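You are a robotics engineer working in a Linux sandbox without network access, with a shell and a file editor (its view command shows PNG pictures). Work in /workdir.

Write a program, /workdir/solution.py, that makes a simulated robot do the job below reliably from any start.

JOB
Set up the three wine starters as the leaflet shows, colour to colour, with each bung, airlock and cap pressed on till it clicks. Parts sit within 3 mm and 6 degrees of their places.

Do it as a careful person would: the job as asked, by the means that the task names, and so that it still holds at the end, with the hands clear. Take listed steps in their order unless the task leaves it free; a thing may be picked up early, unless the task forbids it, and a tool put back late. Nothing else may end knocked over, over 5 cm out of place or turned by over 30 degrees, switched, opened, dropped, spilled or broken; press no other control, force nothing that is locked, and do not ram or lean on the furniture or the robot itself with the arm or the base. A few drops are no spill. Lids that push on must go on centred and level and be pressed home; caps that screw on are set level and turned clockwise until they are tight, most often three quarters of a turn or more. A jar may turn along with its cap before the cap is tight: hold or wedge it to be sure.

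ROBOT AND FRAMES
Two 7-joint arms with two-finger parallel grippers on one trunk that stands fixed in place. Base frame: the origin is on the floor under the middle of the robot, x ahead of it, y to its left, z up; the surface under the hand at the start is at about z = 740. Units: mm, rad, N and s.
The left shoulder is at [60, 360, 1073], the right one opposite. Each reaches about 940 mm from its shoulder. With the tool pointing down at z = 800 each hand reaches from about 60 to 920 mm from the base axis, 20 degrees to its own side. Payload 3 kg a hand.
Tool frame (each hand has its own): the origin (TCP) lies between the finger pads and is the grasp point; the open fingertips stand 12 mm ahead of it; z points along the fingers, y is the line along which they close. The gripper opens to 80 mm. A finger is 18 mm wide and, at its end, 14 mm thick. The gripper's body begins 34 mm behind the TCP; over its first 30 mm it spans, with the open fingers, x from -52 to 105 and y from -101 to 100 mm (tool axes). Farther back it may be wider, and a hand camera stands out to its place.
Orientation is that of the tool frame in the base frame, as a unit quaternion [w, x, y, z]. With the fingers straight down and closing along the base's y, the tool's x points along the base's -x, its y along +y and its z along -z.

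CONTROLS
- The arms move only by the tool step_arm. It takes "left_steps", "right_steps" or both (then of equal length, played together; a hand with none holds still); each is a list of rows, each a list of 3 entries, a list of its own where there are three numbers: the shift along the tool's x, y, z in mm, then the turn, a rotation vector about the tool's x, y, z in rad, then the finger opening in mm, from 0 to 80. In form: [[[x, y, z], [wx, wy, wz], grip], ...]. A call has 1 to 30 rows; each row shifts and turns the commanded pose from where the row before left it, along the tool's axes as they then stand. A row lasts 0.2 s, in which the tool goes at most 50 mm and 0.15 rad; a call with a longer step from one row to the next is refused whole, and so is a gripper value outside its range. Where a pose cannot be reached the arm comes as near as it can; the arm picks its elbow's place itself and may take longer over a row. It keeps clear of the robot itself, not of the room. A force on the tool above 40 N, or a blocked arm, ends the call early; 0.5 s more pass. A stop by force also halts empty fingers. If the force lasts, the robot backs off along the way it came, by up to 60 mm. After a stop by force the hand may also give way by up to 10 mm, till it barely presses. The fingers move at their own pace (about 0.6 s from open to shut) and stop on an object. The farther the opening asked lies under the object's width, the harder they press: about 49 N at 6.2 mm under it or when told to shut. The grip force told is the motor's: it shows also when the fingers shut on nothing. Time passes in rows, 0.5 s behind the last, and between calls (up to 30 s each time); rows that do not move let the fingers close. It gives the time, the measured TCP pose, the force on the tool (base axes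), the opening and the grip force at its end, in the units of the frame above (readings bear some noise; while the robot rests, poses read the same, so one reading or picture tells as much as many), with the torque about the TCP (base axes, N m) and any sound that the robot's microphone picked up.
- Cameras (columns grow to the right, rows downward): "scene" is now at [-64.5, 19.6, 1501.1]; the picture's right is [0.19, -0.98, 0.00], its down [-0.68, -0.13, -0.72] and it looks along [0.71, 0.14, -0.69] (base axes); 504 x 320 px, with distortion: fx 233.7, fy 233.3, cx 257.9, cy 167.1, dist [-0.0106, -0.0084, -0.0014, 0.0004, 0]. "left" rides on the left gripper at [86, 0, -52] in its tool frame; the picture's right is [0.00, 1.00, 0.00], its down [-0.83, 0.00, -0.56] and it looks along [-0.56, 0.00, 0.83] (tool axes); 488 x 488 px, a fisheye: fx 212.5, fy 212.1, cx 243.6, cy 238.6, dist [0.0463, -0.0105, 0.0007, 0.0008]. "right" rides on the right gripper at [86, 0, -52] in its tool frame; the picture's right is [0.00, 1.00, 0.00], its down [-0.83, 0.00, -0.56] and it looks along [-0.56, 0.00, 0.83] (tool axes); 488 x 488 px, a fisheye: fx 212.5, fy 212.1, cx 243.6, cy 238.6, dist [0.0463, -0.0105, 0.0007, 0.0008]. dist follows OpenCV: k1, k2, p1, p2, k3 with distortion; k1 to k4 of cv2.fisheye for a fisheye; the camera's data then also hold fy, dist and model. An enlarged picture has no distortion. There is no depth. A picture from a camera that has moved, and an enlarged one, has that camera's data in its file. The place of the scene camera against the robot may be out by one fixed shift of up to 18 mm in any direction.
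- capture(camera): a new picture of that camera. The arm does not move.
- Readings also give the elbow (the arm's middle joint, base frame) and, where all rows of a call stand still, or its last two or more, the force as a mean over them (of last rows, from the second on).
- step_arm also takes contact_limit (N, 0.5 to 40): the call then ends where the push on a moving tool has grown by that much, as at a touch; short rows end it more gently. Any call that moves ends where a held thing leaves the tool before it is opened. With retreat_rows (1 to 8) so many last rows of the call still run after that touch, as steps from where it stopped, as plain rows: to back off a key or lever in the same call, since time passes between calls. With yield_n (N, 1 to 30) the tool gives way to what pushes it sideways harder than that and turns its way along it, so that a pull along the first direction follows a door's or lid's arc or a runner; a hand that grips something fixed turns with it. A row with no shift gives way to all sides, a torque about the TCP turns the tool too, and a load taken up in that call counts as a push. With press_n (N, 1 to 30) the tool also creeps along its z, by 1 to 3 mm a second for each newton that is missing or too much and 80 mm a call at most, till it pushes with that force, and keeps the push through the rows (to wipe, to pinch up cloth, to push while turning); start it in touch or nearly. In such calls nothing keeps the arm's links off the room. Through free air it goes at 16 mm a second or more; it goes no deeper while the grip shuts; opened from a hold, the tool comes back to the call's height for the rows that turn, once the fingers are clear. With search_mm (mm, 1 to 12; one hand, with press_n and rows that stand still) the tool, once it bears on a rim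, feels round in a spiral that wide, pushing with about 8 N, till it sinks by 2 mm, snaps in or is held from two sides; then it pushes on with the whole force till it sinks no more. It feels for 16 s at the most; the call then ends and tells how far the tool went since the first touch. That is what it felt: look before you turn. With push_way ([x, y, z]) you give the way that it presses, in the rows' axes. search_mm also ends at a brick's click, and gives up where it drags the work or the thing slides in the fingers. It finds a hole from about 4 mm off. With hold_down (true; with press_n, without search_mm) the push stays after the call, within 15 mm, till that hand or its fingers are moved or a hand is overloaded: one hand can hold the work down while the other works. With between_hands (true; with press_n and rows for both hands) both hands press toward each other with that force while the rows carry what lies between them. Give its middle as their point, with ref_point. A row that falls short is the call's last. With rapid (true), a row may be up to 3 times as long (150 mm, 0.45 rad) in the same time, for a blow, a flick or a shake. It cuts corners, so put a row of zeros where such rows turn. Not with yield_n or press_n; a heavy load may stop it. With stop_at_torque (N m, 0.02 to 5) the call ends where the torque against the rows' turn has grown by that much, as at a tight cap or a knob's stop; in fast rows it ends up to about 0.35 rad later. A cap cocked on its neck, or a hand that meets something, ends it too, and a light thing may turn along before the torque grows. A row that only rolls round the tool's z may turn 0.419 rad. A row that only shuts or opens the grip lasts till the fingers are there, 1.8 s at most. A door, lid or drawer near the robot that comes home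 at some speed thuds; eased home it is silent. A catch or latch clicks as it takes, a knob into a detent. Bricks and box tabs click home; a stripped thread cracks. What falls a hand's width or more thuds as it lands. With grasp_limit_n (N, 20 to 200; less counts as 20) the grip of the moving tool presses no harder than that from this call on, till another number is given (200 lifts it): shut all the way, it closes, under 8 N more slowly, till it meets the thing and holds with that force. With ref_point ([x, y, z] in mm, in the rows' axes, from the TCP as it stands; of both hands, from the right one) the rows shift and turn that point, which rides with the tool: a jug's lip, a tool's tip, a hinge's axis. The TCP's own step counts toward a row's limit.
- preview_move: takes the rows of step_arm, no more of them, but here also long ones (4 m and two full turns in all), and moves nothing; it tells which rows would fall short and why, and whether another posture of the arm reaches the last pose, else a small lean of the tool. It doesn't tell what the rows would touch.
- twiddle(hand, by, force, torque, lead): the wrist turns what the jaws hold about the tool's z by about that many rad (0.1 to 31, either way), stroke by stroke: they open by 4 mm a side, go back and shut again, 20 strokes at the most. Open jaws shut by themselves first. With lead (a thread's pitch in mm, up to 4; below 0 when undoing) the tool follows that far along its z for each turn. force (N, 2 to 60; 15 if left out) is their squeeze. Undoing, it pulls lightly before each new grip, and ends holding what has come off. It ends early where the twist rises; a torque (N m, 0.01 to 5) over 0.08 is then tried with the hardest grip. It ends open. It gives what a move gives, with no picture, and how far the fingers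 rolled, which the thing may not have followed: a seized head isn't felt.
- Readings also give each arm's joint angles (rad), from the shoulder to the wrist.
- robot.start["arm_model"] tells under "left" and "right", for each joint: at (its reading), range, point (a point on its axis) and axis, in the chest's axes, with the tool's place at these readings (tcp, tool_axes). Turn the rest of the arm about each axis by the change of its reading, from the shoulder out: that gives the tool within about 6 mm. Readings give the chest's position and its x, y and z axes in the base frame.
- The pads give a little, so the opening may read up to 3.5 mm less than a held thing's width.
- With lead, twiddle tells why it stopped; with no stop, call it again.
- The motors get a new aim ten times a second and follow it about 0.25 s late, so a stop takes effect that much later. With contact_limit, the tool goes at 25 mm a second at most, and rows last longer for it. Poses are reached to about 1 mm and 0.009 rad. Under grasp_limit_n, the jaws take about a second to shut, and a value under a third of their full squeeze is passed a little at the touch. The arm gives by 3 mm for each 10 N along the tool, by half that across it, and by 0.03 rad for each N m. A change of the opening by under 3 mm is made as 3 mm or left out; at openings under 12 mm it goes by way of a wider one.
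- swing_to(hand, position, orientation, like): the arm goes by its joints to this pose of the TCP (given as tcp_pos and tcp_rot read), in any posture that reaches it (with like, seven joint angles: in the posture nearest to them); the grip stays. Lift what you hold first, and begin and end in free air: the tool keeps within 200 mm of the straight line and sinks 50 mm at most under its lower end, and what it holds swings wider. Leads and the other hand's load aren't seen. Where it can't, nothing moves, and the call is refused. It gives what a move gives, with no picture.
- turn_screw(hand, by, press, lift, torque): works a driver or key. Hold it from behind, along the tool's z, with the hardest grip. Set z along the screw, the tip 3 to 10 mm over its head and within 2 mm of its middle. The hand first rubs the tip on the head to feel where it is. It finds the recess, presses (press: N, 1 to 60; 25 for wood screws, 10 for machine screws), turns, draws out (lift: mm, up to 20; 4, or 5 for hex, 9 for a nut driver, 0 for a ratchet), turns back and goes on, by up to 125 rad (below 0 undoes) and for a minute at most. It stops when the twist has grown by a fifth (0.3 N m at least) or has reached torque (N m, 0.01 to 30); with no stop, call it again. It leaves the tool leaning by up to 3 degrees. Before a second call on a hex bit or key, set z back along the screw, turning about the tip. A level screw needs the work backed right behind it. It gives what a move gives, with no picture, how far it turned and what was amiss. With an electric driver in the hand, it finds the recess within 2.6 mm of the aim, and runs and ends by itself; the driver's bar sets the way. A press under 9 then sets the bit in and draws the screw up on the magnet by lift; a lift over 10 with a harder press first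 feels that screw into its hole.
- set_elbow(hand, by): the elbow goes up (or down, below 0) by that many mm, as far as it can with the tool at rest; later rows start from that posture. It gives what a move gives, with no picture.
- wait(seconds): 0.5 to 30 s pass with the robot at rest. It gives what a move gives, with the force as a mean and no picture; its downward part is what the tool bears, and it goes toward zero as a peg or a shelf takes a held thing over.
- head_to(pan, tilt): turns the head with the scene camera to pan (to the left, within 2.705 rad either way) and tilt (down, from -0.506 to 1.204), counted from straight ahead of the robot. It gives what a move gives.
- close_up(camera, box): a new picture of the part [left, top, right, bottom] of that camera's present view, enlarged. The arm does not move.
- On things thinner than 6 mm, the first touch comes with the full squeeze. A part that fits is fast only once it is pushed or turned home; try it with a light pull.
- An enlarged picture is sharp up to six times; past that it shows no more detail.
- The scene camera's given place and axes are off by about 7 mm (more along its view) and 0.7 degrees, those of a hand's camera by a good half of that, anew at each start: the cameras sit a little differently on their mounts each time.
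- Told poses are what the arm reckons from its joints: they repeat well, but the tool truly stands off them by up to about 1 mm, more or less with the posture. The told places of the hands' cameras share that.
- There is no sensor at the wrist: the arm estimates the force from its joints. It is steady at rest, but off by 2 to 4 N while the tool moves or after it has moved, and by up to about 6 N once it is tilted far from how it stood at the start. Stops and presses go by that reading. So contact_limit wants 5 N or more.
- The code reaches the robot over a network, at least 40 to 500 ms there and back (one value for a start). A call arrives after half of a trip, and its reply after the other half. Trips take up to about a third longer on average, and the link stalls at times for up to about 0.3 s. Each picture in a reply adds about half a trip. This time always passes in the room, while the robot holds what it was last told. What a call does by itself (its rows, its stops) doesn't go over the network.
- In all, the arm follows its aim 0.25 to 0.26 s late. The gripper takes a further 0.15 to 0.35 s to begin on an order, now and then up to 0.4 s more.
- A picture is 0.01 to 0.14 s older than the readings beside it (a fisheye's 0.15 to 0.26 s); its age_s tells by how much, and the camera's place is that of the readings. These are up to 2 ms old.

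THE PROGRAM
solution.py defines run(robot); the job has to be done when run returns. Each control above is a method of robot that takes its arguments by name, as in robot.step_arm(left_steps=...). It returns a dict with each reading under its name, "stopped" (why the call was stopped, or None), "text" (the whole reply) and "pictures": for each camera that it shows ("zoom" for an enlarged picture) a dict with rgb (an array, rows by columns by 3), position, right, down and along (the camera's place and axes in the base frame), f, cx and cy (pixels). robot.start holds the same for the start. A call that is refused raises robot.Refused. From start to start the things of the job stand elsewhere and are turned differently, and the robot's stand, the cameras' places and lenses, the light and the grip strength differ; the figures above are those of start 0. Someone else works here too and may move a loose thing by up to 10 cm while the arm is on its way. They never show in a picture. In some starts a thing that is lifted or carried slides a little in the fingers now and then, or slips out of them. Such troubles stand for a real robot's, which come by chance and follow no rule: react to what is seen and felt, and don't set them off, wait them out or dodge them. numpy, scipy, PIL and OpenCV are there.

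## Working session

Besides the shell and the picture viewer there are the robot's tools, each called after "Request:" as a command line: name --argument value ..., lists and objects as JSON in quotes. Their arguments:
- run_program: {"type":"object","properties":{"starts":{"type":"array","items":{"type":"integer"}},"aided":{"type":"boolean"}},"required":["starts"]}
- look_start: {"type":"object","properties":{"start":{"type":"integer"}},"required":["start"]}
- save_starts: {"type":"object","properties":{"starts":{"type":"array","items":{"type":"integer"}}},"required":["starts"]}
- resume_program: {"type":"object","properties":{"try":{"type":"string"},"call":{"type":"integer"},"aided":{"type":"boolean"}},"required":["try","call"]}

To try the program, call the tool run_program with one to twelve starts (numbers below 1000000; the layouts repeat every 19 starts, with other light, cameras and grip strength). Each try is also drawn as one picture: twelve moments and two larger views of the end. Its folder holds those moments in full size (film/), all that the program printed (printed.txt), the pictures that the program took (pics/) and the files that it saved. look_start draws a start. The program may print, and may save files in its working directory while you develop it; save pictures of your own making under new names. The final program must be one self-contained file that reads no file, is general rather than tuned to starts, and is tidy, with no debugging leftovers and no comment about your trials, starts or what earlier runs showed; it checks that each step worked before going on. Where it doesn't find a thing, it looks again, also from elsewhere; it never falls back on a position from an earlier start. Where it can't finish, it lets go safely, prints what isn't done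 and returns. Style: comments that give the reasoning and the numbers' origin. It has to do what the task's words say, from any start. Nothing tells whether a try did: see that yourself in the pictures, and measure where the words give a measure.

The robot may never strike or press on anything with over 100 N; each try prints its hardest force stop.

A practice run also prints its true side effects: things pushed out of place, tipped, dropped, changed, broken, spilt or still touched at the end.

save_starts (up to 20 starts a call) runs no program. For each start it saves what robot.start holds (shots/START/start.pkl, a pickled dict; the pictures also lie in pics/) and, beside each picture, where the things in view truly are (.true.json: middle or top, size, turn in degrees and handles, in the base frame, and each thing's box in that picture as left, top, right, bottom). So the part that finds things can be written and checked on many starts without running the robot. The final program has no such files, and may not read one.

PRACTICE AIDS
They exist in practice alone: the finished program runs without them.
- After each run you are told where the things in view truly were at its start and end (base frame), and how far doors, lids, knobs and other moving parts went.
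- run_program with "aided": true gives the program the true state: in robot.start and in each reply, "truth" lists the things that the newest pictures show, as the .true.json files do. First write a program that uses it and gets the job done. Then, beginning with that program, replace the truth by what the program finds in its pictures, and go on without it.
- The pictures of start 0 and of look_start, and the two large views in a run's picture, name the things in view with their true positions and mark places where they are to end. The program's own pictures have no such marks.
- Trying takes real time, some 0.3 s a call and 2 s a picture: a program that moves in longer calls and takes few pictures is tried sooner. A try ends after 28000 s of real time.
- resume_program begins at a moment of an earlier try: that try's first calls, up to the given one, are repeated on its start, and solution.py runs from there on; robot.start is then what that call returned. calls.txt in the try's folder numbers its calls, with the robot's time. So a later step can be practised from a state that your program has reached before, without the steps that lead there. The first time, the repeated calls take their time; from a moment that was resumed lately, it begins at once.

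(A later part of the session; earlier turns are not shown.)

```bash
cd /workdir; cat src/a_things.py src/c_plan.py
```

```text
"""Sets up the three wine starters as the leaflet shows.

The leaflet's order is: bottles into the rings of the warming block, bungs into the
bottles, airlocks into the bungs, caps onto the airlocks, all colour to colour, and
last the thermometer into the block's steel pocket.

All parts are solids of revolution. They are found and measured by fitting their
known outlines to the pictures of the hand cameras, whose mounts are calibrated
first on the block's three rings. Every part is looked at just before it is taken,
and again in the fingers, together with its place, just before it goes in.

Units are mm, rad and N. Part sizes were measured in enlarged pictures.
"""
from contextlib import suppress
from dataclasses import dataclass
from itertools import permutations, product

import cv2
import numpy as np
from scipy.ndimage import gaussian_filter1d
from scipy.spatial.transform import Rotation

COLOURS = ("red", "yellow", "blue")
UP = np.array([0.0, 0.0, 1.0])
TABLE = 740.0                            # height of the table top, from the job's description
WORK_AREA = (200.0, 980.0, 800.0)        # least x, greatest x, greatest |y| that a hand can get near


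class Trouble(Exception):
    """A step did not work."""


# ----------------------------------------------------------------------------- geometry

def norm(v):
    return np.linalg.norm(v, axis=-1)


def unit(v):
    v = np.asarray(v, float)
    return v / np.maximum(norm(v), 1e-9)[..., None]


def rot(vector):
    return Rotation.from_rotvec(vector).as_matrix()


def rotvec(matrix):
    return Rotation.from_matrix(matrix).as_rotvec()


def wrap(angle):
    return (angle + np.pi) % (2 * np.pi) - np.pi


def frame(yaw, lean=0.0):
    """Axes whose z leans from the vertical towards the compass direction yaw."""
    return Rotation.from_euler("ZY", np.stack(np.broadcast_arrays(yaw, lean), -1)).as_matrix()


def tool_axes(yaw, tilt=0.0):
    """Tool axes with the fingers down, turned by yaw and tilted about the line along which they close.

    A tilt below 0 lowers the camera's side; at yaw 0 the fingers then point ahead.
    """
    return frame(yaw, np.pi + np.asarray(tilt))


def at_height(point, z):
    return np.array([point[0], point[1], z])


def in_work_area(points):
    x, y = points[..., 0], points[..., 1]
    return (x > WORK_AREA[0]) & (x < WORK_AREA[1]) & (np.abs(y) < WORK_AREA[2])


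# ----------------------------------------------------------------------------- the things

# What a surface looks like: the part's own colour, something else, maybe coloured
# (wine, or colour behind glass), bare steel, clear glass. Glass has no outline but dims other things.
COLOURED, PLAIN, UNSURE, STEEL, GLASS = range(5)


@dataclass(eq=False)
class Kind:
    """A kind of part. Heights count along its axis, from its lower end as it is fitted."""
    name: str
    profile: list            # (radius, height, look of the strip that ends here)
    hull: list               # (radius, from, to): cylinders for the hand to keep clear of
    found_at: float = 0.0    # height over the table at which it waits
    seat: float = 0.0        # height over the table when it is home
    entry: float = 0.0       # how far it goes into its place
    bands: tuple = ()        # (from, to, diameter): where the pads may lie
    leans: tuple = ()        # angles from upright in which it can rest on the table

    def __post_init__(self):
        pairs = list(zip(self.profile, self.profile[1:]))
        self.strips = np.array([[*a[:2], *b[:2]] for a, b in pairs], float)
        self.looks = np.array([b[2] for _, b in pairs])
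        self.height = max(top for _, _, top in self.hull)
        self.radius = max(radius for radius, _, _ in self.hull)
        self.bulk = np.mean(max(self.hull)[1:])      # height of the middle of its thickest piece
        self.rims = np.array(sorted({p[:2] for p in self.profile if p[0] > 0}), float)

    def rest_height(self, lean):
        """Height of the lower end over the surface on which the part rests."""
        return float(np.max(self.rims[:, 0] * np.sin(lean) - self.rims[:, 1] * np.cos(lean)))


RING = Kind(
    "ring",
    [(35, 0), (35, 15.5, COLOURED), (32.2, 15.5, COLOURED), (29.2, 12.5, COLOURED), (29.2, 0, COLOURED),
     (0, 0, PLAIN)],
    hull=[(35, 0, 16)], found_at=24)
POCKET = Kind(
    "pocket",
    [(9, 0), (9, 36, STEEL), (5.3, 36, STEEL), (3, 33.5, STEEL), (3, 0, PLAIN)],
    hull=[(9, 0, 36)], found_at=24)
BOTTLE = Kind(
    "bottle",
    [(0, 0), (26.5, 0, UNSURE), (26.5, 26, UNSURE), (28.4, 26, COLOURED), (28.4, 30, COLOURED),
     (28.4, 53, PLAIN), (28.4, 62, COLOURED), (26.5, 62, UNSURE), (26.5, 70, UNSURE), (25, 73, PLAIN),
     (0, 73, PLAIN), (27.5, 73, GLASS), (26, 84, GLASS), (16.5, 98, GLASS), (16.5, 120, GLASS), (0, 120, GLASS)],
    hull=[(28.5, 0, 85), (23, 85, 95), (16.5, 95, 120)],
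    seat=24, entry=16, bands=[(99, 120, 32)], leans=(0.0, np.pi / 2))
BUNG = Kind(
    "bung",
    [(4.3, 0), (9.3, 0, COLOURED), (12.2, 6.5, COLOURED), (12.2, 14, COLOURED), (17, 14, COLOURED),
     (17.7, 14.7, COLOURED), (17.7, 26, COLOURED), (16.7, 27, COLOURED), (5.5, 27, COLOURED),
     (4.3, 25.5, COLOURED), (4.3, 0, UNSURE)],
    hull=[(12.2, 0, 14), (17.7, 14, 27)],
    found_at=26, seat=130, entry=14, bands=[(14, 27, 36)], leans=(0.0, 1.1, np.pi / 2, np.pi))
AIRLOCK = Kind(
    "airlock",
    [(0, 0), (3, 0, COLOURED), (4, 4, COLOURED), (4, 20, COLOURED), (9, 20, COLOURED), (15, 26, COLOURED),
     (15, 36, COLOURED), (13, 36, UNSURE), (13, 58, PLAIN), (0, 58, PLAIN), (15, 58, GLASS), (15, 78, GLASS),
     (0, 78, GLASS)],
    hull=[(4, 0, 20), (15, 20, 78)],
    found_at=20, seat=137, entry=20, bands=[(46, 78, 30)], leans=(np.pi / 2,))
CAP = Kind(
    "cap",
    [(0, 11), (15.5, 11, COLOURED), (15.5, 0, COLOURED), (18.5, 0, COLOURED), (18.5, 14.5, COLOURED),
     (17, 16, COLOURED), (0, 16, COLOURED)],
    hull=[(18.5, 0, 16)],
    seat=204, entry=11, bands=[(0, 16, 37)], leans=(0.0, np.pi / 2, np.pi))
THERMOMETER = Kind(
    "thermometer",
    [(0, 0), (1, 0, STEEL), (2.2, 4, STEEL), (2.2, 34, STEEL), (15.7, 34, STEEL), (17.7, 36, STEEL),
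     (17.7, 48, STEEL), (0, 48, STEEL)],
    hull=[(2.5, 0, 34), (18, 34, 48)],
    seat=26, entry=34, bands=[(34, 48, 36), (4, 33, 5)], leans=(1.15, 1.61, np.pi))
STACK = (BOTTLE, BUNG, AIRLOCK, CAP)
STEPS = (*STACK, THERMOMETER)
CLICKING = (BUNG, AIRLOCK, CAP)


class Body:
    """A part at a place: p is its lower end, the third column of R its axis."""

    def __init__(self, kind, colour, p, R=None):
        self.kind, self.colour = kind, colour
        self.p = np.array(p, float)
        self.R = np.eye(3) if R is None else R
        self.stretch = np.ones(3)      # along the columns of R, for rubber in a grip

    def __str__(self):
        return f"{self.colour} {self.kind.name}" if self.colour else self.kind.name

    @property
    def axis(self):
        return self.R[:, 2]

    @property
    def lean(self):
        return float(np.arccos(np.clip(self.axis[2], -1, 1)))

    @property
    def yaw(self):
        """The compass direction in which it leans."""
        return float(np.arctan2(-self.R[0, 1], self.R[1, 1]) if np.sin(self.lean) < 0.1 else
                     np.arctan2(self.axis[1], self.axis[0]))

    @property
    def is_fallen_bottle(self):
        return self.kind is BOTTLE and self.lean > 0.2

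    @property
    def middle(self):
        return self.point(self.kind.height / 2)

    @property
    def size(self):
        """Radius of a ball about the middle that holds the part."""
        return np.hypot(self.kind.radius, self.kind.height / 2)

    def point(self, height):
        return self.p + height * self.axis

    def copy(self):
        return Body(self.kind, self.colour, self.p, self.R)

    def to_world(self, points):
        return points * self.stretch @ self.R.T + self.p

    def to_own(self, points):
        return (points - self.p) @ self.R / self.stretch

    def pieces(self):
        """Points on the rims of each cylinder of the hull."""
        a = np.linspace(0, 2 * np.pi, 24, endpoint=False)
        return [self.to_world(np.vstack([np.c_[r * np.cos(a), r * np.sin(a), np.full(24, z)] for z in ends]))
                for r, *ends in self.kind.hull]

    def skin(self):
        return np.vstack(self.pieces())

    def hit(self, eye, rays, glass=True):
        """For each ray: the distance to the first strip that it meets, and that strip's number."""
        r0, z0, r1, z1 = self.kind.strips[glass | (self.kind.looks != GLASS)].T[:, :, None]
        (ox, oy, oz), (dx, dy, dz) = self.to_own(eye), self.to_own(self.p + rays).T
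        A, B, C = dx * dx + dy * dy, dx * ox + dy * oy, ox * ox + oy * oy     # radius^2 = A t^2 + 2 B t + C
        flat = z0 == z1
        slope = (r1 - r0) / np.where(flat, 1, z1 - z0)
        r_eye = r0 + slope * (oz - z0)
        a, b, c = A - (slope * dz) ** 2, B - slope * r_eye * dz, C - r_eye ** 2
        first = np.full(a.shape, np.inf)
        with np.errstate(all="ignore"):
            root = np.sqrt(b * b - a * c)
            for t in ((-b - root) / a, (-b + root) / a):
                z = oz + t * dz
                first = np.where(~flat & (t > 0) & (t < first) & ((z - z0) * (z - z1) <= 0), t, first)
            t = (z0 - oz) / dz
            r = np.sqrt(A * t * t + 2 * B * t + C)
            first = np.where(flat & (t > 0) & ((r - r0) * (r - r1) <= 0), t, first)
        return first.min(0), first.argmin(0)


class Box:
    """A box about its middle; it hides things and is in the hand's way."""
    colour = None

    def __init__(self, middle, half, R=None):
        self.middle, self.half = np.array(middle, float), np.array(half, float)
        self.R = np.eye(3) if R is None else R
        self.size = norm(self.half)

    def placed(self, p, R):
        return Box(p + R @ self.middle, self.half, R @ self.R)

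    def skin(self, spacing):
        """Points on the faces, about spacing apart."""
        grid = np.stack(np.meshgrid(*[np.linspace(-1, 1, int(np.ceil(2 * h / spacing)) + 1) for h in self.half]), -1)
        grid = grid.reshape(-1, 3)
        return (grid[np.abs(grid).max(1) == 1] * self.half) @ self.R.T + self.middle

    def pieces(self):
        """The corners of slices of the box, thin enough to follow its lean in steps of 5 mm."""
        count = 1 + int(2 * self.half[2] * norm(self.R[:2, 2]) / 5)
        cuts = np.linspace(-1, 1, count + 1)
        return [np.array([(x, y, z) for x in (-1, 1) for y in (-1, 1) for z in ends]) * self.half @ self.R.T
                + self.middle for ends in zip(cuts, cuts[1:])]

    def hit(self, eye, rays, glass=True):
        o, d = (eye - self.middle) @ self.R, rays @ self.R
        with np.errstate(all="ignore"):
            t0, t1 = (-self.half - o) / d, (self.half - o) / d
        near, far = np.minimum(t0, t1).max(-1), np.maximum(t0, t1).min(-1)
        return np.where((near < far) & (near > 0), near, np.inf), None


class WarmingBlock:
    """The block with its rings and pocket. Its x runs from the red ring to the blue one."""
    PITCH = 85.0
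    POCKET_AT = np.array([146.0, -15.0, 0.0])      # from the yellow ring
    PLATE = Box((20, 0, -12), (149, 48, 12))

    def __init__(self, p, yaw):
        self.rings = {c: Body(RING, c, p) for c in COLOURS}
        self.pocket = Body(POCKET, None, p)
        self.place(p, yaw)

    def place(self, p, yaw):
        """p is the middle of the yellow ring's floor."""
        self.p, self.yaw, R = np.array(p, float), yaw, frame(yaw)
        for step, ring in zip((-1, 0, 1), self.rings.values()):
            ring.p, ring.R = self.p + step * self.PITCH * R[:, 0], R
        self.pocket.p, self.pocket.R = self.p + R @ self.POCKET_AT, R
        self.plate = self.PLATE.placed(self.p, R)

    def things(self):
        return [self.plate, self.pocket, *self.rings.values()]


ROWS_APART = 55.0      # the draining block's row of bungs from its row of airlocks


def draining_block(bungs, airlocks):
    """The draining block, from the two rows that stand in it, which are centred 26 mm off its middle."""
    rows = [np.array([b.p[:2] for b in row]) for row in (bungs, airlocks)]
    along = np.linalg.svd(np.vstack([row - row.mean(0) for row in rows]))[2][0]
    apart = rows[1].mean(0) - rows[0].mean(0)
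    along = along * np.sign(along[0] * apart[1] - along[1] * apart[0])
    middle = np.vstack(rows).mean(0) + 26 * along
    return Box((*middle, TABLE + 20), (100, 50, 20), frame(np.arctan2(along[1], along[0])))


LEAFLET_WIDTH, LEAFLET_LENGTH, LEAFLET_LEAN = 420.0, 297.0, 0.47      # an A3 card that leans back


def leaflet(foot, yaw):
    """The leaflet as a slab behind its face; foot is the middle of its lower edge, yaw the way to its back."""
    slab = Box((20, 0, LEAFLET_LENGTH / 2), (20, LEAFLET_WIDTH / 2, LEAFLET_LENGTH / 2))
    return slab.placed(at_height(foot, TABLE), frame(yaw, LEAFLET_LEAN))


# The gripper in the tool frame: the sizes given for it, split into boxes as it shows in pictures.
PALM = Box((0, 0, -68), (22, 103, 34))
BACK_BOX = Box((-37, 0, -65), (16, 19, 21))
CAMERA_BOX = Box((89.5, 0, -66), (13, 14, 13), frame(0.0, -0.597))
CAMERA_STALK = Box((50, 0, -80), (33, 8, 8), frame(0.0, -0.38))
WRIST = Body(Kind("wrist", [], hull=[(46, -215, -160), (46, -160, -105)]), None, (0, 0, 0))
WRIST_KNOBS = [Box((-60, side * 60, -122), (18, 18, 18)) for side in (-1, 1)]
HAND_POINTS = np.vstack([WRIST.skin()] + [box.skin(12) for box in (PALM, BACK_BOX, CAMERA_BOX, CAMERA_STALK,
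                                                                   *WRIST_KNOBS)])


def finger_boxes(opening):
    """Each finger: its pad, and the part that slants outward from there to the palm."""
    boxes = []
    for side in (-1, 1):
        boxes.append(Box((0, side * (opening / 2 + 7), 2), (9, 7, 10)))
        boxes.append(Box((0, side * (opening / 2 + 15.5), -19), (10.5, 7, 14), rot([side * 0.5, 0, 0])))
    return boxes


FINGER_POINTS = np.vstack([box.skin(9) for box in finger_boxes(0.1)])


def finger_points(opening):
    """Points on the fingers, for one opening or an array of them."""
    return FINGER_POINTS + np.multiply.outer(opening / 2, np.sign(FINGER_POINTS) * [0, 1, 0])


# ----------------------------------------------------------------------------- where a hand can go

class Relief:
    """Height maps of things, in cells of 1 mm.

    Nothing overhangs in them, so a hand that is clear at a pose is also clear on its way straight down to it.
    """
    CORNER, CELLS = np.array([-100, -1100]), np.array([1400, 2200])

    def __init__(self, things):
        self.pieces = sorted((piece for thing in things for piece in thing.pieces()), key=lambda c: c[:, 2].max())
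        self.maps = {}

    def cells(self, points):
        return np.clip(points[..., :2] - self.CORNER + 0.5, 0, self.CELLS - 1).astype(np.int32)

    def height(self, points, margin):
        """The top of the highest thing within margin of each point's plumb line."""
        if margin not in self.maps:
< truncated lines 364-366 >
... cv2.convexHull(self.cells(piece)), float(piece[:, 2].max())
                cv2.fillConvexPoly(grid, hull, top)
                cv2.polylines(grid, [hull], True, top, 2 * margin)
        cells = self.cells(points)
        return self.maps[margin][cells[..., 1], cells[..., 0]]


def carried(points, p, R):
    """Points given in the tool frame, for each of several poses."""
    return np.float32(points) @ np.float32(R).swapaxes(-1, -2) + np.float32(p)[:, None]


class Linkage:
    """An arm's joints, to judge which poses it reaches in its usual posture, with the elbow up."""
    FREE = [0, 1, 3, 4, 5, 6]      # the third joint swings the elbow sideways, and is left at 0
    HIGH = 1035.0                  # TCP height at which any part passes over finished starters
    # The forearm bends towards the robot's middle. Balls of 55 mm radius hold it: so far aside, so far from the wrist.
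    FOREARM = np.array([(0, 0), (40, 0), (75, 0), (65, 70), (45, 140), (10, 210), (0, 290)])

    def __init__(self, start, side):
        model = {key: np.array(value, float) for key, value in start["arm_model"][side].items()}
        origin, chest = np.array(start["chest position"], float), np.array(start["chest axes"], float)
        self.at, self.range = model["at"], model["range"]
        self.points, self.axes = origin + model["point"] @ chest, unit(model["axis"] @ chest)
        self.tool = origin + model["tcp"] @ chest, model["tool_axes"] @ chest
        self.shoulder, self.side, self.sense = self.points[0], np.sign(self.points[0, 1]), np.sign(self.axes[0, 2])
        self.shunned = []          # poses over which something went wrong

    def forward(self, q):
        """For rows of joint angles: a point on each joint's axis, the axes, and the tool's pose."""
        R, t, points, axes = np.tile(np.eye(3), (len(q), 1, 1)), np.zeros((len(q), 3)), [], []
        for j in range(7):
            points.append(R @ self.points[j] + t)
            axes.append(R @ self.axes[j])
            R = R @ rot(np.outer(q[:, j] - self.at[j], self.axes[j]))
            t = points[-1] - R @ self.points[j]
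        return np.stack(points, 1), np.stack(axes, 1), R @ self.tool[0] + t, R @ self.tool[1].T

    def bearing(self, p):
        return np.arctan2(p[..., 1] - self.shoulder[1], p[..., 0] - self.shoulder[0])

    def yaw(self, p, R):
        """The tool's turn about the vertical, counted within the range that the last joint allows there."""
        yaw = np.arctan2(-R[..., 1, 0] - R[..., 0, 1], R[..., 1, 1] - R[..., 0, 0])
        middle = self.bearing(p) - self.sense * self.range[6].mean()
        return middle + wrap(yaw - middle)

    def solve(self, p, R):
        """Joint angles for poses, by damped Newton steps; also the forearm's balls and whether the poses were met."""
        q = np.tile([0, 0.4, 0, 1.6, 0, 1.1, 0], (len(p), 1))
        q[:, 0] = self.sense * self.bearing(p)
        q[:, 6] = q[:, 0] - self.sense * self.yaw(p, R)
        for _ in range(11):
            points, axes, tcp, tool = self.forward(q)
            miss = np.c_[(p - tcp) / 300, rotvec(R @ tool.swapaxes(1, 2))]      # 300 mm count like 1 rad
            slopes = np.concatenate([np.cross(axes, (tcp[:, None] - points) / 300), axes], -1)[:, self.FREE]
            step = np.linalg.solve(slopes @ slopes.swapaxes(1, 2) + 0.003 * np.eye(6), slopes @ miss[..., None])[..., 0]
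            q[:, self.FREE] += step * np.minimum(1, 0.5 / (norm(step) + 1e-9))[:, None]
        return q, points[:, 4:5] + self.side * (self.FOREARM * [-1, 1]) @ axes[:, [5, 4]], norm(miss) < 0.01

    def strain(self, p, R, relief):
        """A cost for the posture at each pose, endless where it is out of reach or the forearm meets something.

        The arm is stretched where the fourth joint nears 0.47, and its wrist may flip where the sixth nears 0.
        """
        q, forearm, met = self.solve(p, R)
        room = np.minimum(q - self.range[:, 0], self.range[:, 1] - q).min(1)
        clear = (forearm[..., 2] - 65 > relief.height(forearm, 70)).all(1)
        # The forearm keeps in front of the trunk and, farther over, of the other arm, which is parked.
        ahead, over = forearm[:, :5, 0], -self.side * forearm[:, :5, 1]
        clear &= (ahead > np.maximum(80, 30 + 1.2 * over)).all(1)
        clear &= np.maximum(-self.side * p[:, 1], over[:, 0]) < 320
        cost = (np.maximum(0.9 - q[:, 3], 0) * 6 + np.maximum(0.5 - q[:, 5], 0) * 6
                + np.maximum(np.abs(q[:, 4]) - 1.0, 0) * 3 + np.maximum(0.5 - room, 0))
        fine = met & clear & (room > 0.15) & (q[:, 3] > 0.6) & (q[:, 5] > 0.1) & (np.abs(q[:, 4]) < 1.7)
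        return np.where(fine, cost, np.inf)

    def cost(self, p, R, opening, relief):
        """A cost for going down to each pose from high above. It grows with tilt, nearness to things and strain."""
        cost = 1.5 * np.arccos(np.clip(-R[:, 2, 2], -1, 1)) ** 2
        for place, axes in self.shunned:
            cost[(norm(p[:, :2] - place[:2]) < 25) & (norm(rotvec(axes.T @ R)) < 0.6)] += 1.5
        fingers, hand = carried(finger_points(opening), p, R), carried(HAND_POINTS, p, R)
        # Things are known to 1 or 2 mm; the fingers have to go close, the rest of the hand should not.
        for margin, price in ((1, np.inf), (3, 1.5), (6, 0.4)):
            cost[(fingers[..., 2] < relief.height(fingers, margin) + 1).any(1)] += price
        for margin, price in ((3, np.inf), (6, 2.5), (12, 0.8), (20, 0.3)):
            cost[(hand[..., 2] < relief.height(hand, margin) + margin).any(1)] += price
        for place in (p, np.c_[p[:, :2], np.maximum(p[:, 2], self.HIGH)]):
            left = np.isfinite(cost)
            if left.any():
                cost[left] += self.strain(place[left], R[left], relief)
        return cost


# ----------------------------------------------------------------------------- how to hold a part

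SLANTS = np.radians(np.arange(-180, 180, 5))      # from the part's axis to the fingers, about the closing line
SPINS = np.radians(np.arange(0, 360, 10))         # round the part's axis
MOST_TILT = np.radians(56)                        # beyond it the wrist comes down among the things
SPARE = 10.0                                      # how much wider than a part the fingers open


@dataclass
class Grip:
    """A way to hold a part, whatever the spin round its axis."""
    turn: np.ndarray         # the tool's axes in the part's frame
    height: float            # where along the part's axis the TCP is
    width: float
    back: float = 0.0        # how far short of that axis it stays

    def pose(self, body, spin):
        R = body.R @ frame(spin) @ self.turn
        return body.point(self.height) - self.back * R[:, 2], R

    def cost(self, camera):
        """From near the part's axis the camera sees neither its lean nor its place; short of it, the hold is poor."""
        return 0.06 * max(55 - norm((self.turn @ camera)[:2]), 0) + 0.5 * (self.back > 0)

    def fits(self, kind):
        """Whether all of the hand but the pads keeps clear of the part itself."""
        for points, margin in ((HAND_POINTS, 8), (finger_points(self.width + 2), 0)):
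            x, y, z = ((points - [0, 0, self.back]) @ self.turn.T + self.height * UP).T
            for radius, low, high in kind.hull:
                if ((np.hypot(x, y) < radius + margin) & (z > low - margin) & (z < high + margin)).any():
                    return False
        return True


def grips_for(body):
    """Grips across each band, as deep as the pads' corners (12 ahead, 9 aside) can go with 2 mm to spare."""
    slants = SLANTS[SLANTS < 0.3] if GLASS in body.kind.looks else SLANTS      # else the camera looks through the glass
    depths = 12 * np.abs(np.cos(slants)) + 9 * np.abs(np.sin(slants)) + 2
    back = 3.0 if body.kind is AIRLOCK and body.lean > 0.2 else 0.0      # or the pads' corners would meet the table
    grips = [Grip(turn, high - depth if body.lean > 2.4 else low + depth, width, back)
             for low, high, width in body.kind.bands for turn, depth in zip(tool_axes(0, slants), depths)]
    if body.is_fallen_bottle:
        # A fallen bottle whose neck is out of reach is first moved by its belly.
        grips += [Grip(turn, height, 2 * BOTTLE.radius, 4) for turn in tool_axes(0, SLANTS) for height in (20, 45, 65)]
    if body.kind is THERMOMETER:
        # Where something stands close to it: with the pads past the dial on the stem's side, or on the dial's faces.
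        low, high, width = body.kind.bands[0]
        grips += [Grip(turn, height, width) for turn in tool_axes(0, SLANTS) for height in (low + 2, low + 7)]
        grips += [Grip(rot([side * np.pi / 2, 0, 0]), (low + high) / 2, high - low, width / 2) for side in (-1, 1)]
    return [grip for grip in grips if grip.fits(body.kind)]


def rate_grips(linkage, bodies, grips, relief):
    """For each of bodies and each of grips: the cost of holding it so with the best spin, and that spin."""
    turns, heights, widths, backs = (np.array([getattr(grip, name) for grip in grips])
                                     for name in ("turn", "height", "width", "back"))
    turns = frame(SPINS) @ turns[:, None]
    axes, ends = np.array([body.R for body in bodies]), np.array([body.p for body in bodies])
    rises = np.einsum("bi,gsij->bgsj", axes[:, 2], turns)      # how much each tool axis points up
    level = (np.abs(rises[..., 1]) < 0.05) | (np.abs(turns[..., 2, 1]) > 0.5)      # or on the dial's faces
    usable = np.argwhere(level & (rises[..., 2] < -np.cos(MOST_TILT)))
    cost = np.full(level.shape, np.inf)
    for first in range(0, len(usable), 2000):
        b, g, s = usable[first:first + 2000].T
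        R = axes[b] @ turns[g, s]
        p = ends[b] + heights[g, None] * axes[b, :, 2] - backs[g, None] * R[:, :, 2]
        cost[b, g, s] = linkage.cost(p, R, widths[g] + SPARE, relief)
    return cost.min(-1), SPINS[cost.argmin(-1)]


@dataclass
class Move:
    """One arm takes a part with one grip and sets it down at a place."""
    cost: float = np.inf
    part: Body = None
    arm: object = None
    grip: Grip = None
    take_spin: float = 0.0
    put_spin: float = 0.0
    place: Body = None

    def __lt__(self, other):
        return self.cost < other.cost


def cheapest_moves(arms, parts, places, around_parts, around_places):
    """The cheapest move to each of places, or from each of parts; one of the two lists holds a single body."""
    best = [Move() for _ in range(max(len(parts), len(places)))]
    single, relief = (parts, around_parts) if len(parts) == 1 else (places, around_places)
    for arm in arms:
        grips = grips_for(parts[0])
        costs, spins = rate_grips(arm.linkage, single, grips, relief)
        usable = np.isfinite(costs[0])
        if not usable.any():
            continue
        grips, ends = [grip for grip, ok in zip(grips, usable) if ok], [(costs[:, usable], spins[:, usable])]
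        if single is parts:
            ends.append(rate_grips(arm.linkage, places, grips, around_places))
        else:
            ends.insert(0, rate_grips(arm.linkage, parts, grips, around_parts))
        take, take_spins, put, put_spins = np.broadcast_arrays(*ends[0], *ends[1])
        total = take + put + (0 if arm.busy else 0.3)      # changing arms takes time
        total = total + [grip.cost(arm.camera[0]) for grip in grips]
        for n, g in enumerate(total.argmin(1)):
            if total[n, g] < best[n].cost:
                best[n] = Move(total[n, g], parts[n % len(parts)], arm, grips[g], take_spins[n, g], put_spins[n, g],
                               places[n % len(places)])
    return best


def resting_places(part, relief, table):
    """Ways in which the part could lie or stand at a few roomy spots, well within the table and the arms' reach."""
    grid = table_grid(CELL)[::10, ::10][cv2.erode(np.uint8(table), np.ones((41, 41)))[::10, ::10] > 0]
    grid = grid[(np.abs(grid[:, 0] - 560) < 170) & (np.abs(grid[:, 1]) < 500)]
    room = sum(relief.height(grid, margin) == TABLE for margin in (50, 90, 130))
    score, spots = np.where(room > 0, room - norm(grid - part.p) / 600, -np.inf), []
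    while len(spots) < 5 and np.isfinite(score.max()):
        spots.append(grid[score.argmax()])
        score[norm(grid - spots[-1]) < 130] = -np.inf
    leans = [lean for lean in part.kind.leans if lean < 2.4]
    if part.colour and part.lean > 2.4:
        # So low, the hand cannot turn a cap or bung by a right angle; let go 0.25 short, it tips onto its rim.
        leans.append(np.pi / 2 + 0.25)
    return [Body(part.kind, part.colour, spot + UP * part.kind.rest_height(lean), frame(yaw, lean))
            for spot in spots for lean in leans for yaw in (SPINS[::3] if lean else [0.0])]


def cheapest_detour(arms, part, goal, now, later, around_goal, table):
    """The best move to a place at which to grip the part anew, with the things round it as they are now and later."""
    places = resting_places(part, later, table)
    if not places:
        return Move()
    detours = cheapest_moves(arms, [part], places, now, now)
    for detour, onward in zip(detours, cheapest_moves(arms, places, [goal], later, around_goal)):
        detour.cost += min(onward.cost, 20) + 1.5      # where no move leads on, a further detour may
    return min(detours)


def taking_cost(arms, part, relief):
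    return min(rate_grips(arm.linkage, [part], grips_for(part), relief)[0].min() for arm in arms)


def plan_views(arms, spot, relief, earlier):
    """An arm and two poses from which its camera sees a spot from near, past whatever stands there.

    They look from two sides, and from others than the earlier views did.
    """
    plans = []
    for arm in arms:
        inward = unit(at_height(arm.linkage.shoulder - spot, 0))
        places = np.array([spot + back * inward + height * UP for back in (0, 60, 130) for height in (150, 210, 290)])
        p, R = places.repeat(len(SPINS), 0), np.tile(tool_axes(SPINS), (len(places), 1, 1))
        sight = p + R @ arm.camera[0] - spot
        line = spot + 10 * UP + np.linspace(0.05, 1, 40)[:, None, None] * sight
        cost = (arm.linkage.cost(p, R, np.full(len(p), 80.0), relief) + norm(sight) / 80 + (0 if arm.busy else 1)
                + 4 * (line[..., 2] < relief.height(line, 8)).any(0)
                + 4 * (unit(sight)[:, 2] > 0.8)      # from straight above, a bottle's label does not show
                + 20 * ((unit(-sight) * (R @ arm.camera[1][:, 2])).sum(1) < 0.85))
        sides = unit(np.vstack([sight] + [view.eye - spot for view in earlier]))
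        alike = 12 * np.maximum(0.5 - norm(unit(sight)[:, None] - sides), 0)
        cost += alike[:, len(p):].sum(1)
        pairs = cost[:, None] + cost + alike[:, :len(p)]
        best = np.unravel_index(pairs.argmin(), pairs.shape)
        plans.append((pairs[best], arm, [(p[k], R[k]) for k in best]))
    cost, arm, poses = min(plans, key=lambda plan: plan[0])
    return arm, poses if np.isfinite(cost) else []
```

```bash
cd /workdir; cat src/d_arm.py; 
```

```text
# ----------------------------------------------------------------------------- moving an arm

class Arm:
    """One arm with its gripper and its camera."""
    STEP, TURN = 48.0, 0.14      # a little under what one row may do
    TOUCH = 6.0                  # N; the force reading strays by up to 4 N while the arm moves

    def __init__(self, robot, side):
        self.robot, self.side = robot, side
        self.linkage = Linkage(robot.start, side)
        self.busy, self.load, self.opening, self.clicked = False, None, 80.0, False
        self.note(robot.start)
        self.gain, self.mount = np.ones(3), np.zeros(6)
        picture = robot.start["pictures"][side]
        eye, axes = camera_pose(picture)
        self.camera = (eye - self.p) @ self.R, self.R.T @ axes      # in the tool frame
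        self.gain = white_balance(self.view(picture))

    def note(self, reply):
        """Takes the readings from a reply."""
        w, x, y, z = reply[f"{self.side}_tcp_rot"]
        self.is_at(np.array(reply[f"{self.side}_tcp_pos"], float), Rotation.from_quat([x, y, z, w]).as_matrix())
        self.width, self.joints = reply[f"{self.side}_grip_width"], reply[f"{self.side}_joint angles"]
        self.clicked |= any(word in str(reply.get("heard")) for word in ("snap", "click"))
        return reply

    def is_at(self, p, R):
        self.p, self.R = p, R
        if self.load:
            part, offset, turn = self.load
            part.p, part.R = p + R @ offset, R @ turn

    def hold(self, part):
        """From now on the part moves with the hand, as it lies to it now."""
        if part.kind is BUNG:      # its rubber is squashed between the pads, which give 1 mm
            ahead = unit(np.cross(self.R[:, 1], part.axis))
            part.R = np.array([ahead, np.cross(part.axis, ahead), part.axis]).T
            part.stretch[1] = (self.width + 1) / (2 * BUNG.radius)
        self.load = part, (part.p - self.p) @ self.R, self.R.T @ part.R

    def view(self, picture):
        """Makes a view of a new picture, which also tells where the hand has come to rest."""
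        eye, axes = camera_pose(picture)
        R = axes @ self.camera[1].T
        self.is_at(eye - R @ self.camera[0], R)
        return View(picture, self.gain, self.mount, (self.p, self.R), self.width)

    def look(self):
        return self.view(self.robot.capture(camera=self.side)["pictures"][self.side])

    def look_closely(self, wide, points):
        """An enlarged picture of the points, chosen in the wide view. It is sharp up to six times."""
        pixels = wide.project(points)
        half = np.clip(np.ptp(pixels, axis=0).max() * 0.6 + 8, wide.shape[0] / 12, wide.shape[0] / 2 - 1)
        middle = np.clip((pixels.min(0) + pixels.max(0)) / 2, half, wide.shape - half)
        box = [int(v) for v in (*(middle - half), *(middle + half))]
        return self.view(self.robot.close_up(camera=self.side, box=box)["pictures"]["zoom"])

    def way(self, start, end, step):
        """Poses from start to end, a row apart and eased at both ends, so that no corner is cut.

        The tool turns about the vertical the way that the last joint allows and tilts evenly;
        what is upright in the fingers at both ends stays so.
        """
        yaws = [self.linkage.yaw(*pose) for pose in (start, end)]
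        tilts = [rotvec(tool_axes(yaw).T @ R) for yaw, (_, R) in zip(yaws, (start, end))]
        size = max(norm(end[0] - start[0]) / step, (abs(yaws[1] - yaws[0]) + norm(tilts[1] - tilts[0])) / self.TURN)
        count = 1 if size < 0.3 else int(np.ceil(size)) + 2
        shares = np.cumsum([min(k + 1, count - k, 3) for k in range(count)])
        shares = shares / shares[-1]
        places, yaws, tilts = (a + np.multiply.outer(shares, b - a) for a, b in ((start[0], end[0]), yaws, tilts))
        return places, tool_axes(yaws) @ rot(tilts)

    def rows(self, poses, step):
        rows, (p, R) = [], (self.p, self.R)
        for pose in poses:
            for next_p, next_R in zip(*self.way((p, R), pose, step)):
                rows.append([((next_p - p) @ R).tolist(), rotvec(R.T @ next_R).tolist(), self.opening])
                p, R = next_p, next_R
        return rows

    def play(self, rows, **options):
        """Plays rows till one of them is stopped or falls short; gives the reason for a stop."""
        for first in range(0, len(rows), 30):
            reply = self.note(self.robot.step_arm(**{f"{self.side}_steps": rows[first:first + 30]}, **options))
            if reply["stopped"] or "out of reach" in reply["text"]:
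                break
        return reply["stopped"]

    def still(self):
        return [[0, 0, 0], [0, 0, 0], self.opening]

    def go(self, *poses):
        """Through free air. A last row at rest lets the hand settle, since pictures are a little old."""
        stopped, (p, R) = self.play(self.rows(poses, self.STEP) + [self.still()]), poses[-1]
        if stopped or norm(self.p - p) > 10 or norm(rotvec(self.R.T @ R)) > 0.1:
            raise Trouble(f"the {self.side} hand did not get there: {stopped or 'out of reach'}")

    def rise(self, by):
        self.go((self.p + by * UP, self.R))

    def feel(self, p, R, limit=TOUCH, step=4.0):
        """Goes slowly to a pose, but stops where the push has grown by limit, and then eases off by itself."""
        self.play(self.rows([(p, R)], step), contact_limit=limit)

    def lower(self, p, R):
        """Feels its way down to a pose and tells whether it got there. One stop may be the reading's doing."""
        for _ in range(2):
            self.feel(p, R)
            if self.p[2] - p[2] < 1.5:
                return True
        return False

    def set_fingers(self, opening):
        self.opening = float(opening)
        self.play([self.still()])

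    def grips(self, grip):
        """Whether the shut fingers stand as far apart as the grip is wide. The pads give 3 mm, a rubber bung 9."""
        return 0.7 * grip.width - 2.5 < self.width < grip.width + 3

    def let_go(self, opening):
        if self.load:
            self.load[0].stretch[:] = 1
        self.load = None
        self.set_fingers(opening)

    def pose_for(self, place):
        """The pose that brings the load to a place, with the least turn."""
        part = self.load[0]
        turn = rot(unit(np.cross(part.axis, place.axis)) * np.arccos(np.clip(part.axis @ place.axis, -1, 1)))
        return place.p + turn @ (self.p - part.p), turn @ self.R

    def straighten(self, relief):
        """The arm lets its elbow drift aside, till the first joint may end at its stop. This swings it back up.

        The tool strays meanwhile and may sink by 50 mm, so it first rises that far over the leaflet, the highest thing.
        """
        high = at_height(self.p, max(self.p[2], TABLE + LEAFLET_LENGTH + 50))
        usual = self.linkage.solve(np.array([self.p, high]), np.array([self.R, self.R]))[0]
        drift = np.abs(usual[0] - self.joints).max()
        if drift > 0.8 and self.linkage.strain(high[None], self.R[None], relief) < np.inf:
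            with suppress(Trouble, self.robot.Refused):      # the drifted posture will most likely do as well
                self.go((high, self.R))
                x, y, z, w = Rotation.from_matrix(self.R).as_quat().tolist()
                self.note(self.robot.swing_to(hand=self.side, position=self.p.tolist(), orientation=[w, x, y, z],
                                              like=usual[1].tolist()))

    def raised(self, poses, relief, highest):
        """A route, raised till the hand and its load pass 20 mm over things; and how much of it is out of reach."""
        points = [HAND_POINTS, finger_points(max(self.opening, self.width))]
        if self.load:
            points.append((self.load[0].skin() - self.p) @ self.R)
        legs = [(poses[0][0][None], poses[0][1][None])] + [self.way(a, b, 15.0) for a, b in zip(poses, poses[1:])]
        places, turns = (np.concatenate(column) for column in zip(*legs))
        points = carried(np.vstack(points), places * [1, 1, 0], turns)
        z = (np.maximum(relief.height(points, 15), highest) + 20 - points[..., 2]).max()
        places[:, 2] = np.maximum(places[:, 2], z)
        misses = np.isinf(self.linkage.strain(places, turns, relief)).sum()
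        return misses, [(at_height(p, max(p[2], z)), R) for p, R in poses]

    def travel(self, p, R, things):
        """Up, across and down to a pose, above all parts and whatever else is there.

        A tilted hand swings its wrist out as it turns. Where the arm cannot follow, it turns upright and nearer.
        """
        relief = Relief(things)
        highest = max([TABLE + BOTTLE.height] + [t.skin()[:, 2].max() for t in things if isinstance(t, Body)])
        self.straighten(relief)
        start, end, shoulder = (self.p, self.R), (p, R), at_height(self.linkage.shoulder, TABLE)
        routes = [self.raised([start, end], relief, highest)]
        if routes[0][0]:
            untilted = [tool_axes(self.linkage.yaw(*pose)) for pose in (start, end)]
            outward = unit(at_height((self.p + p) / 2 - shoulder, 0))
            for spot in (shoulder + reach * way for reach in (560, 450) for way in (outward, np.eye(3)[0])):
                routes.append(self.raised([start, *((spot, axes) for axes in untilted), end], relief, highest))
        self.go(*min(routes, key=lambda route: route[0])[1])
        if not self.load:
            self.straighten(relief)
        self.go(end)
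```

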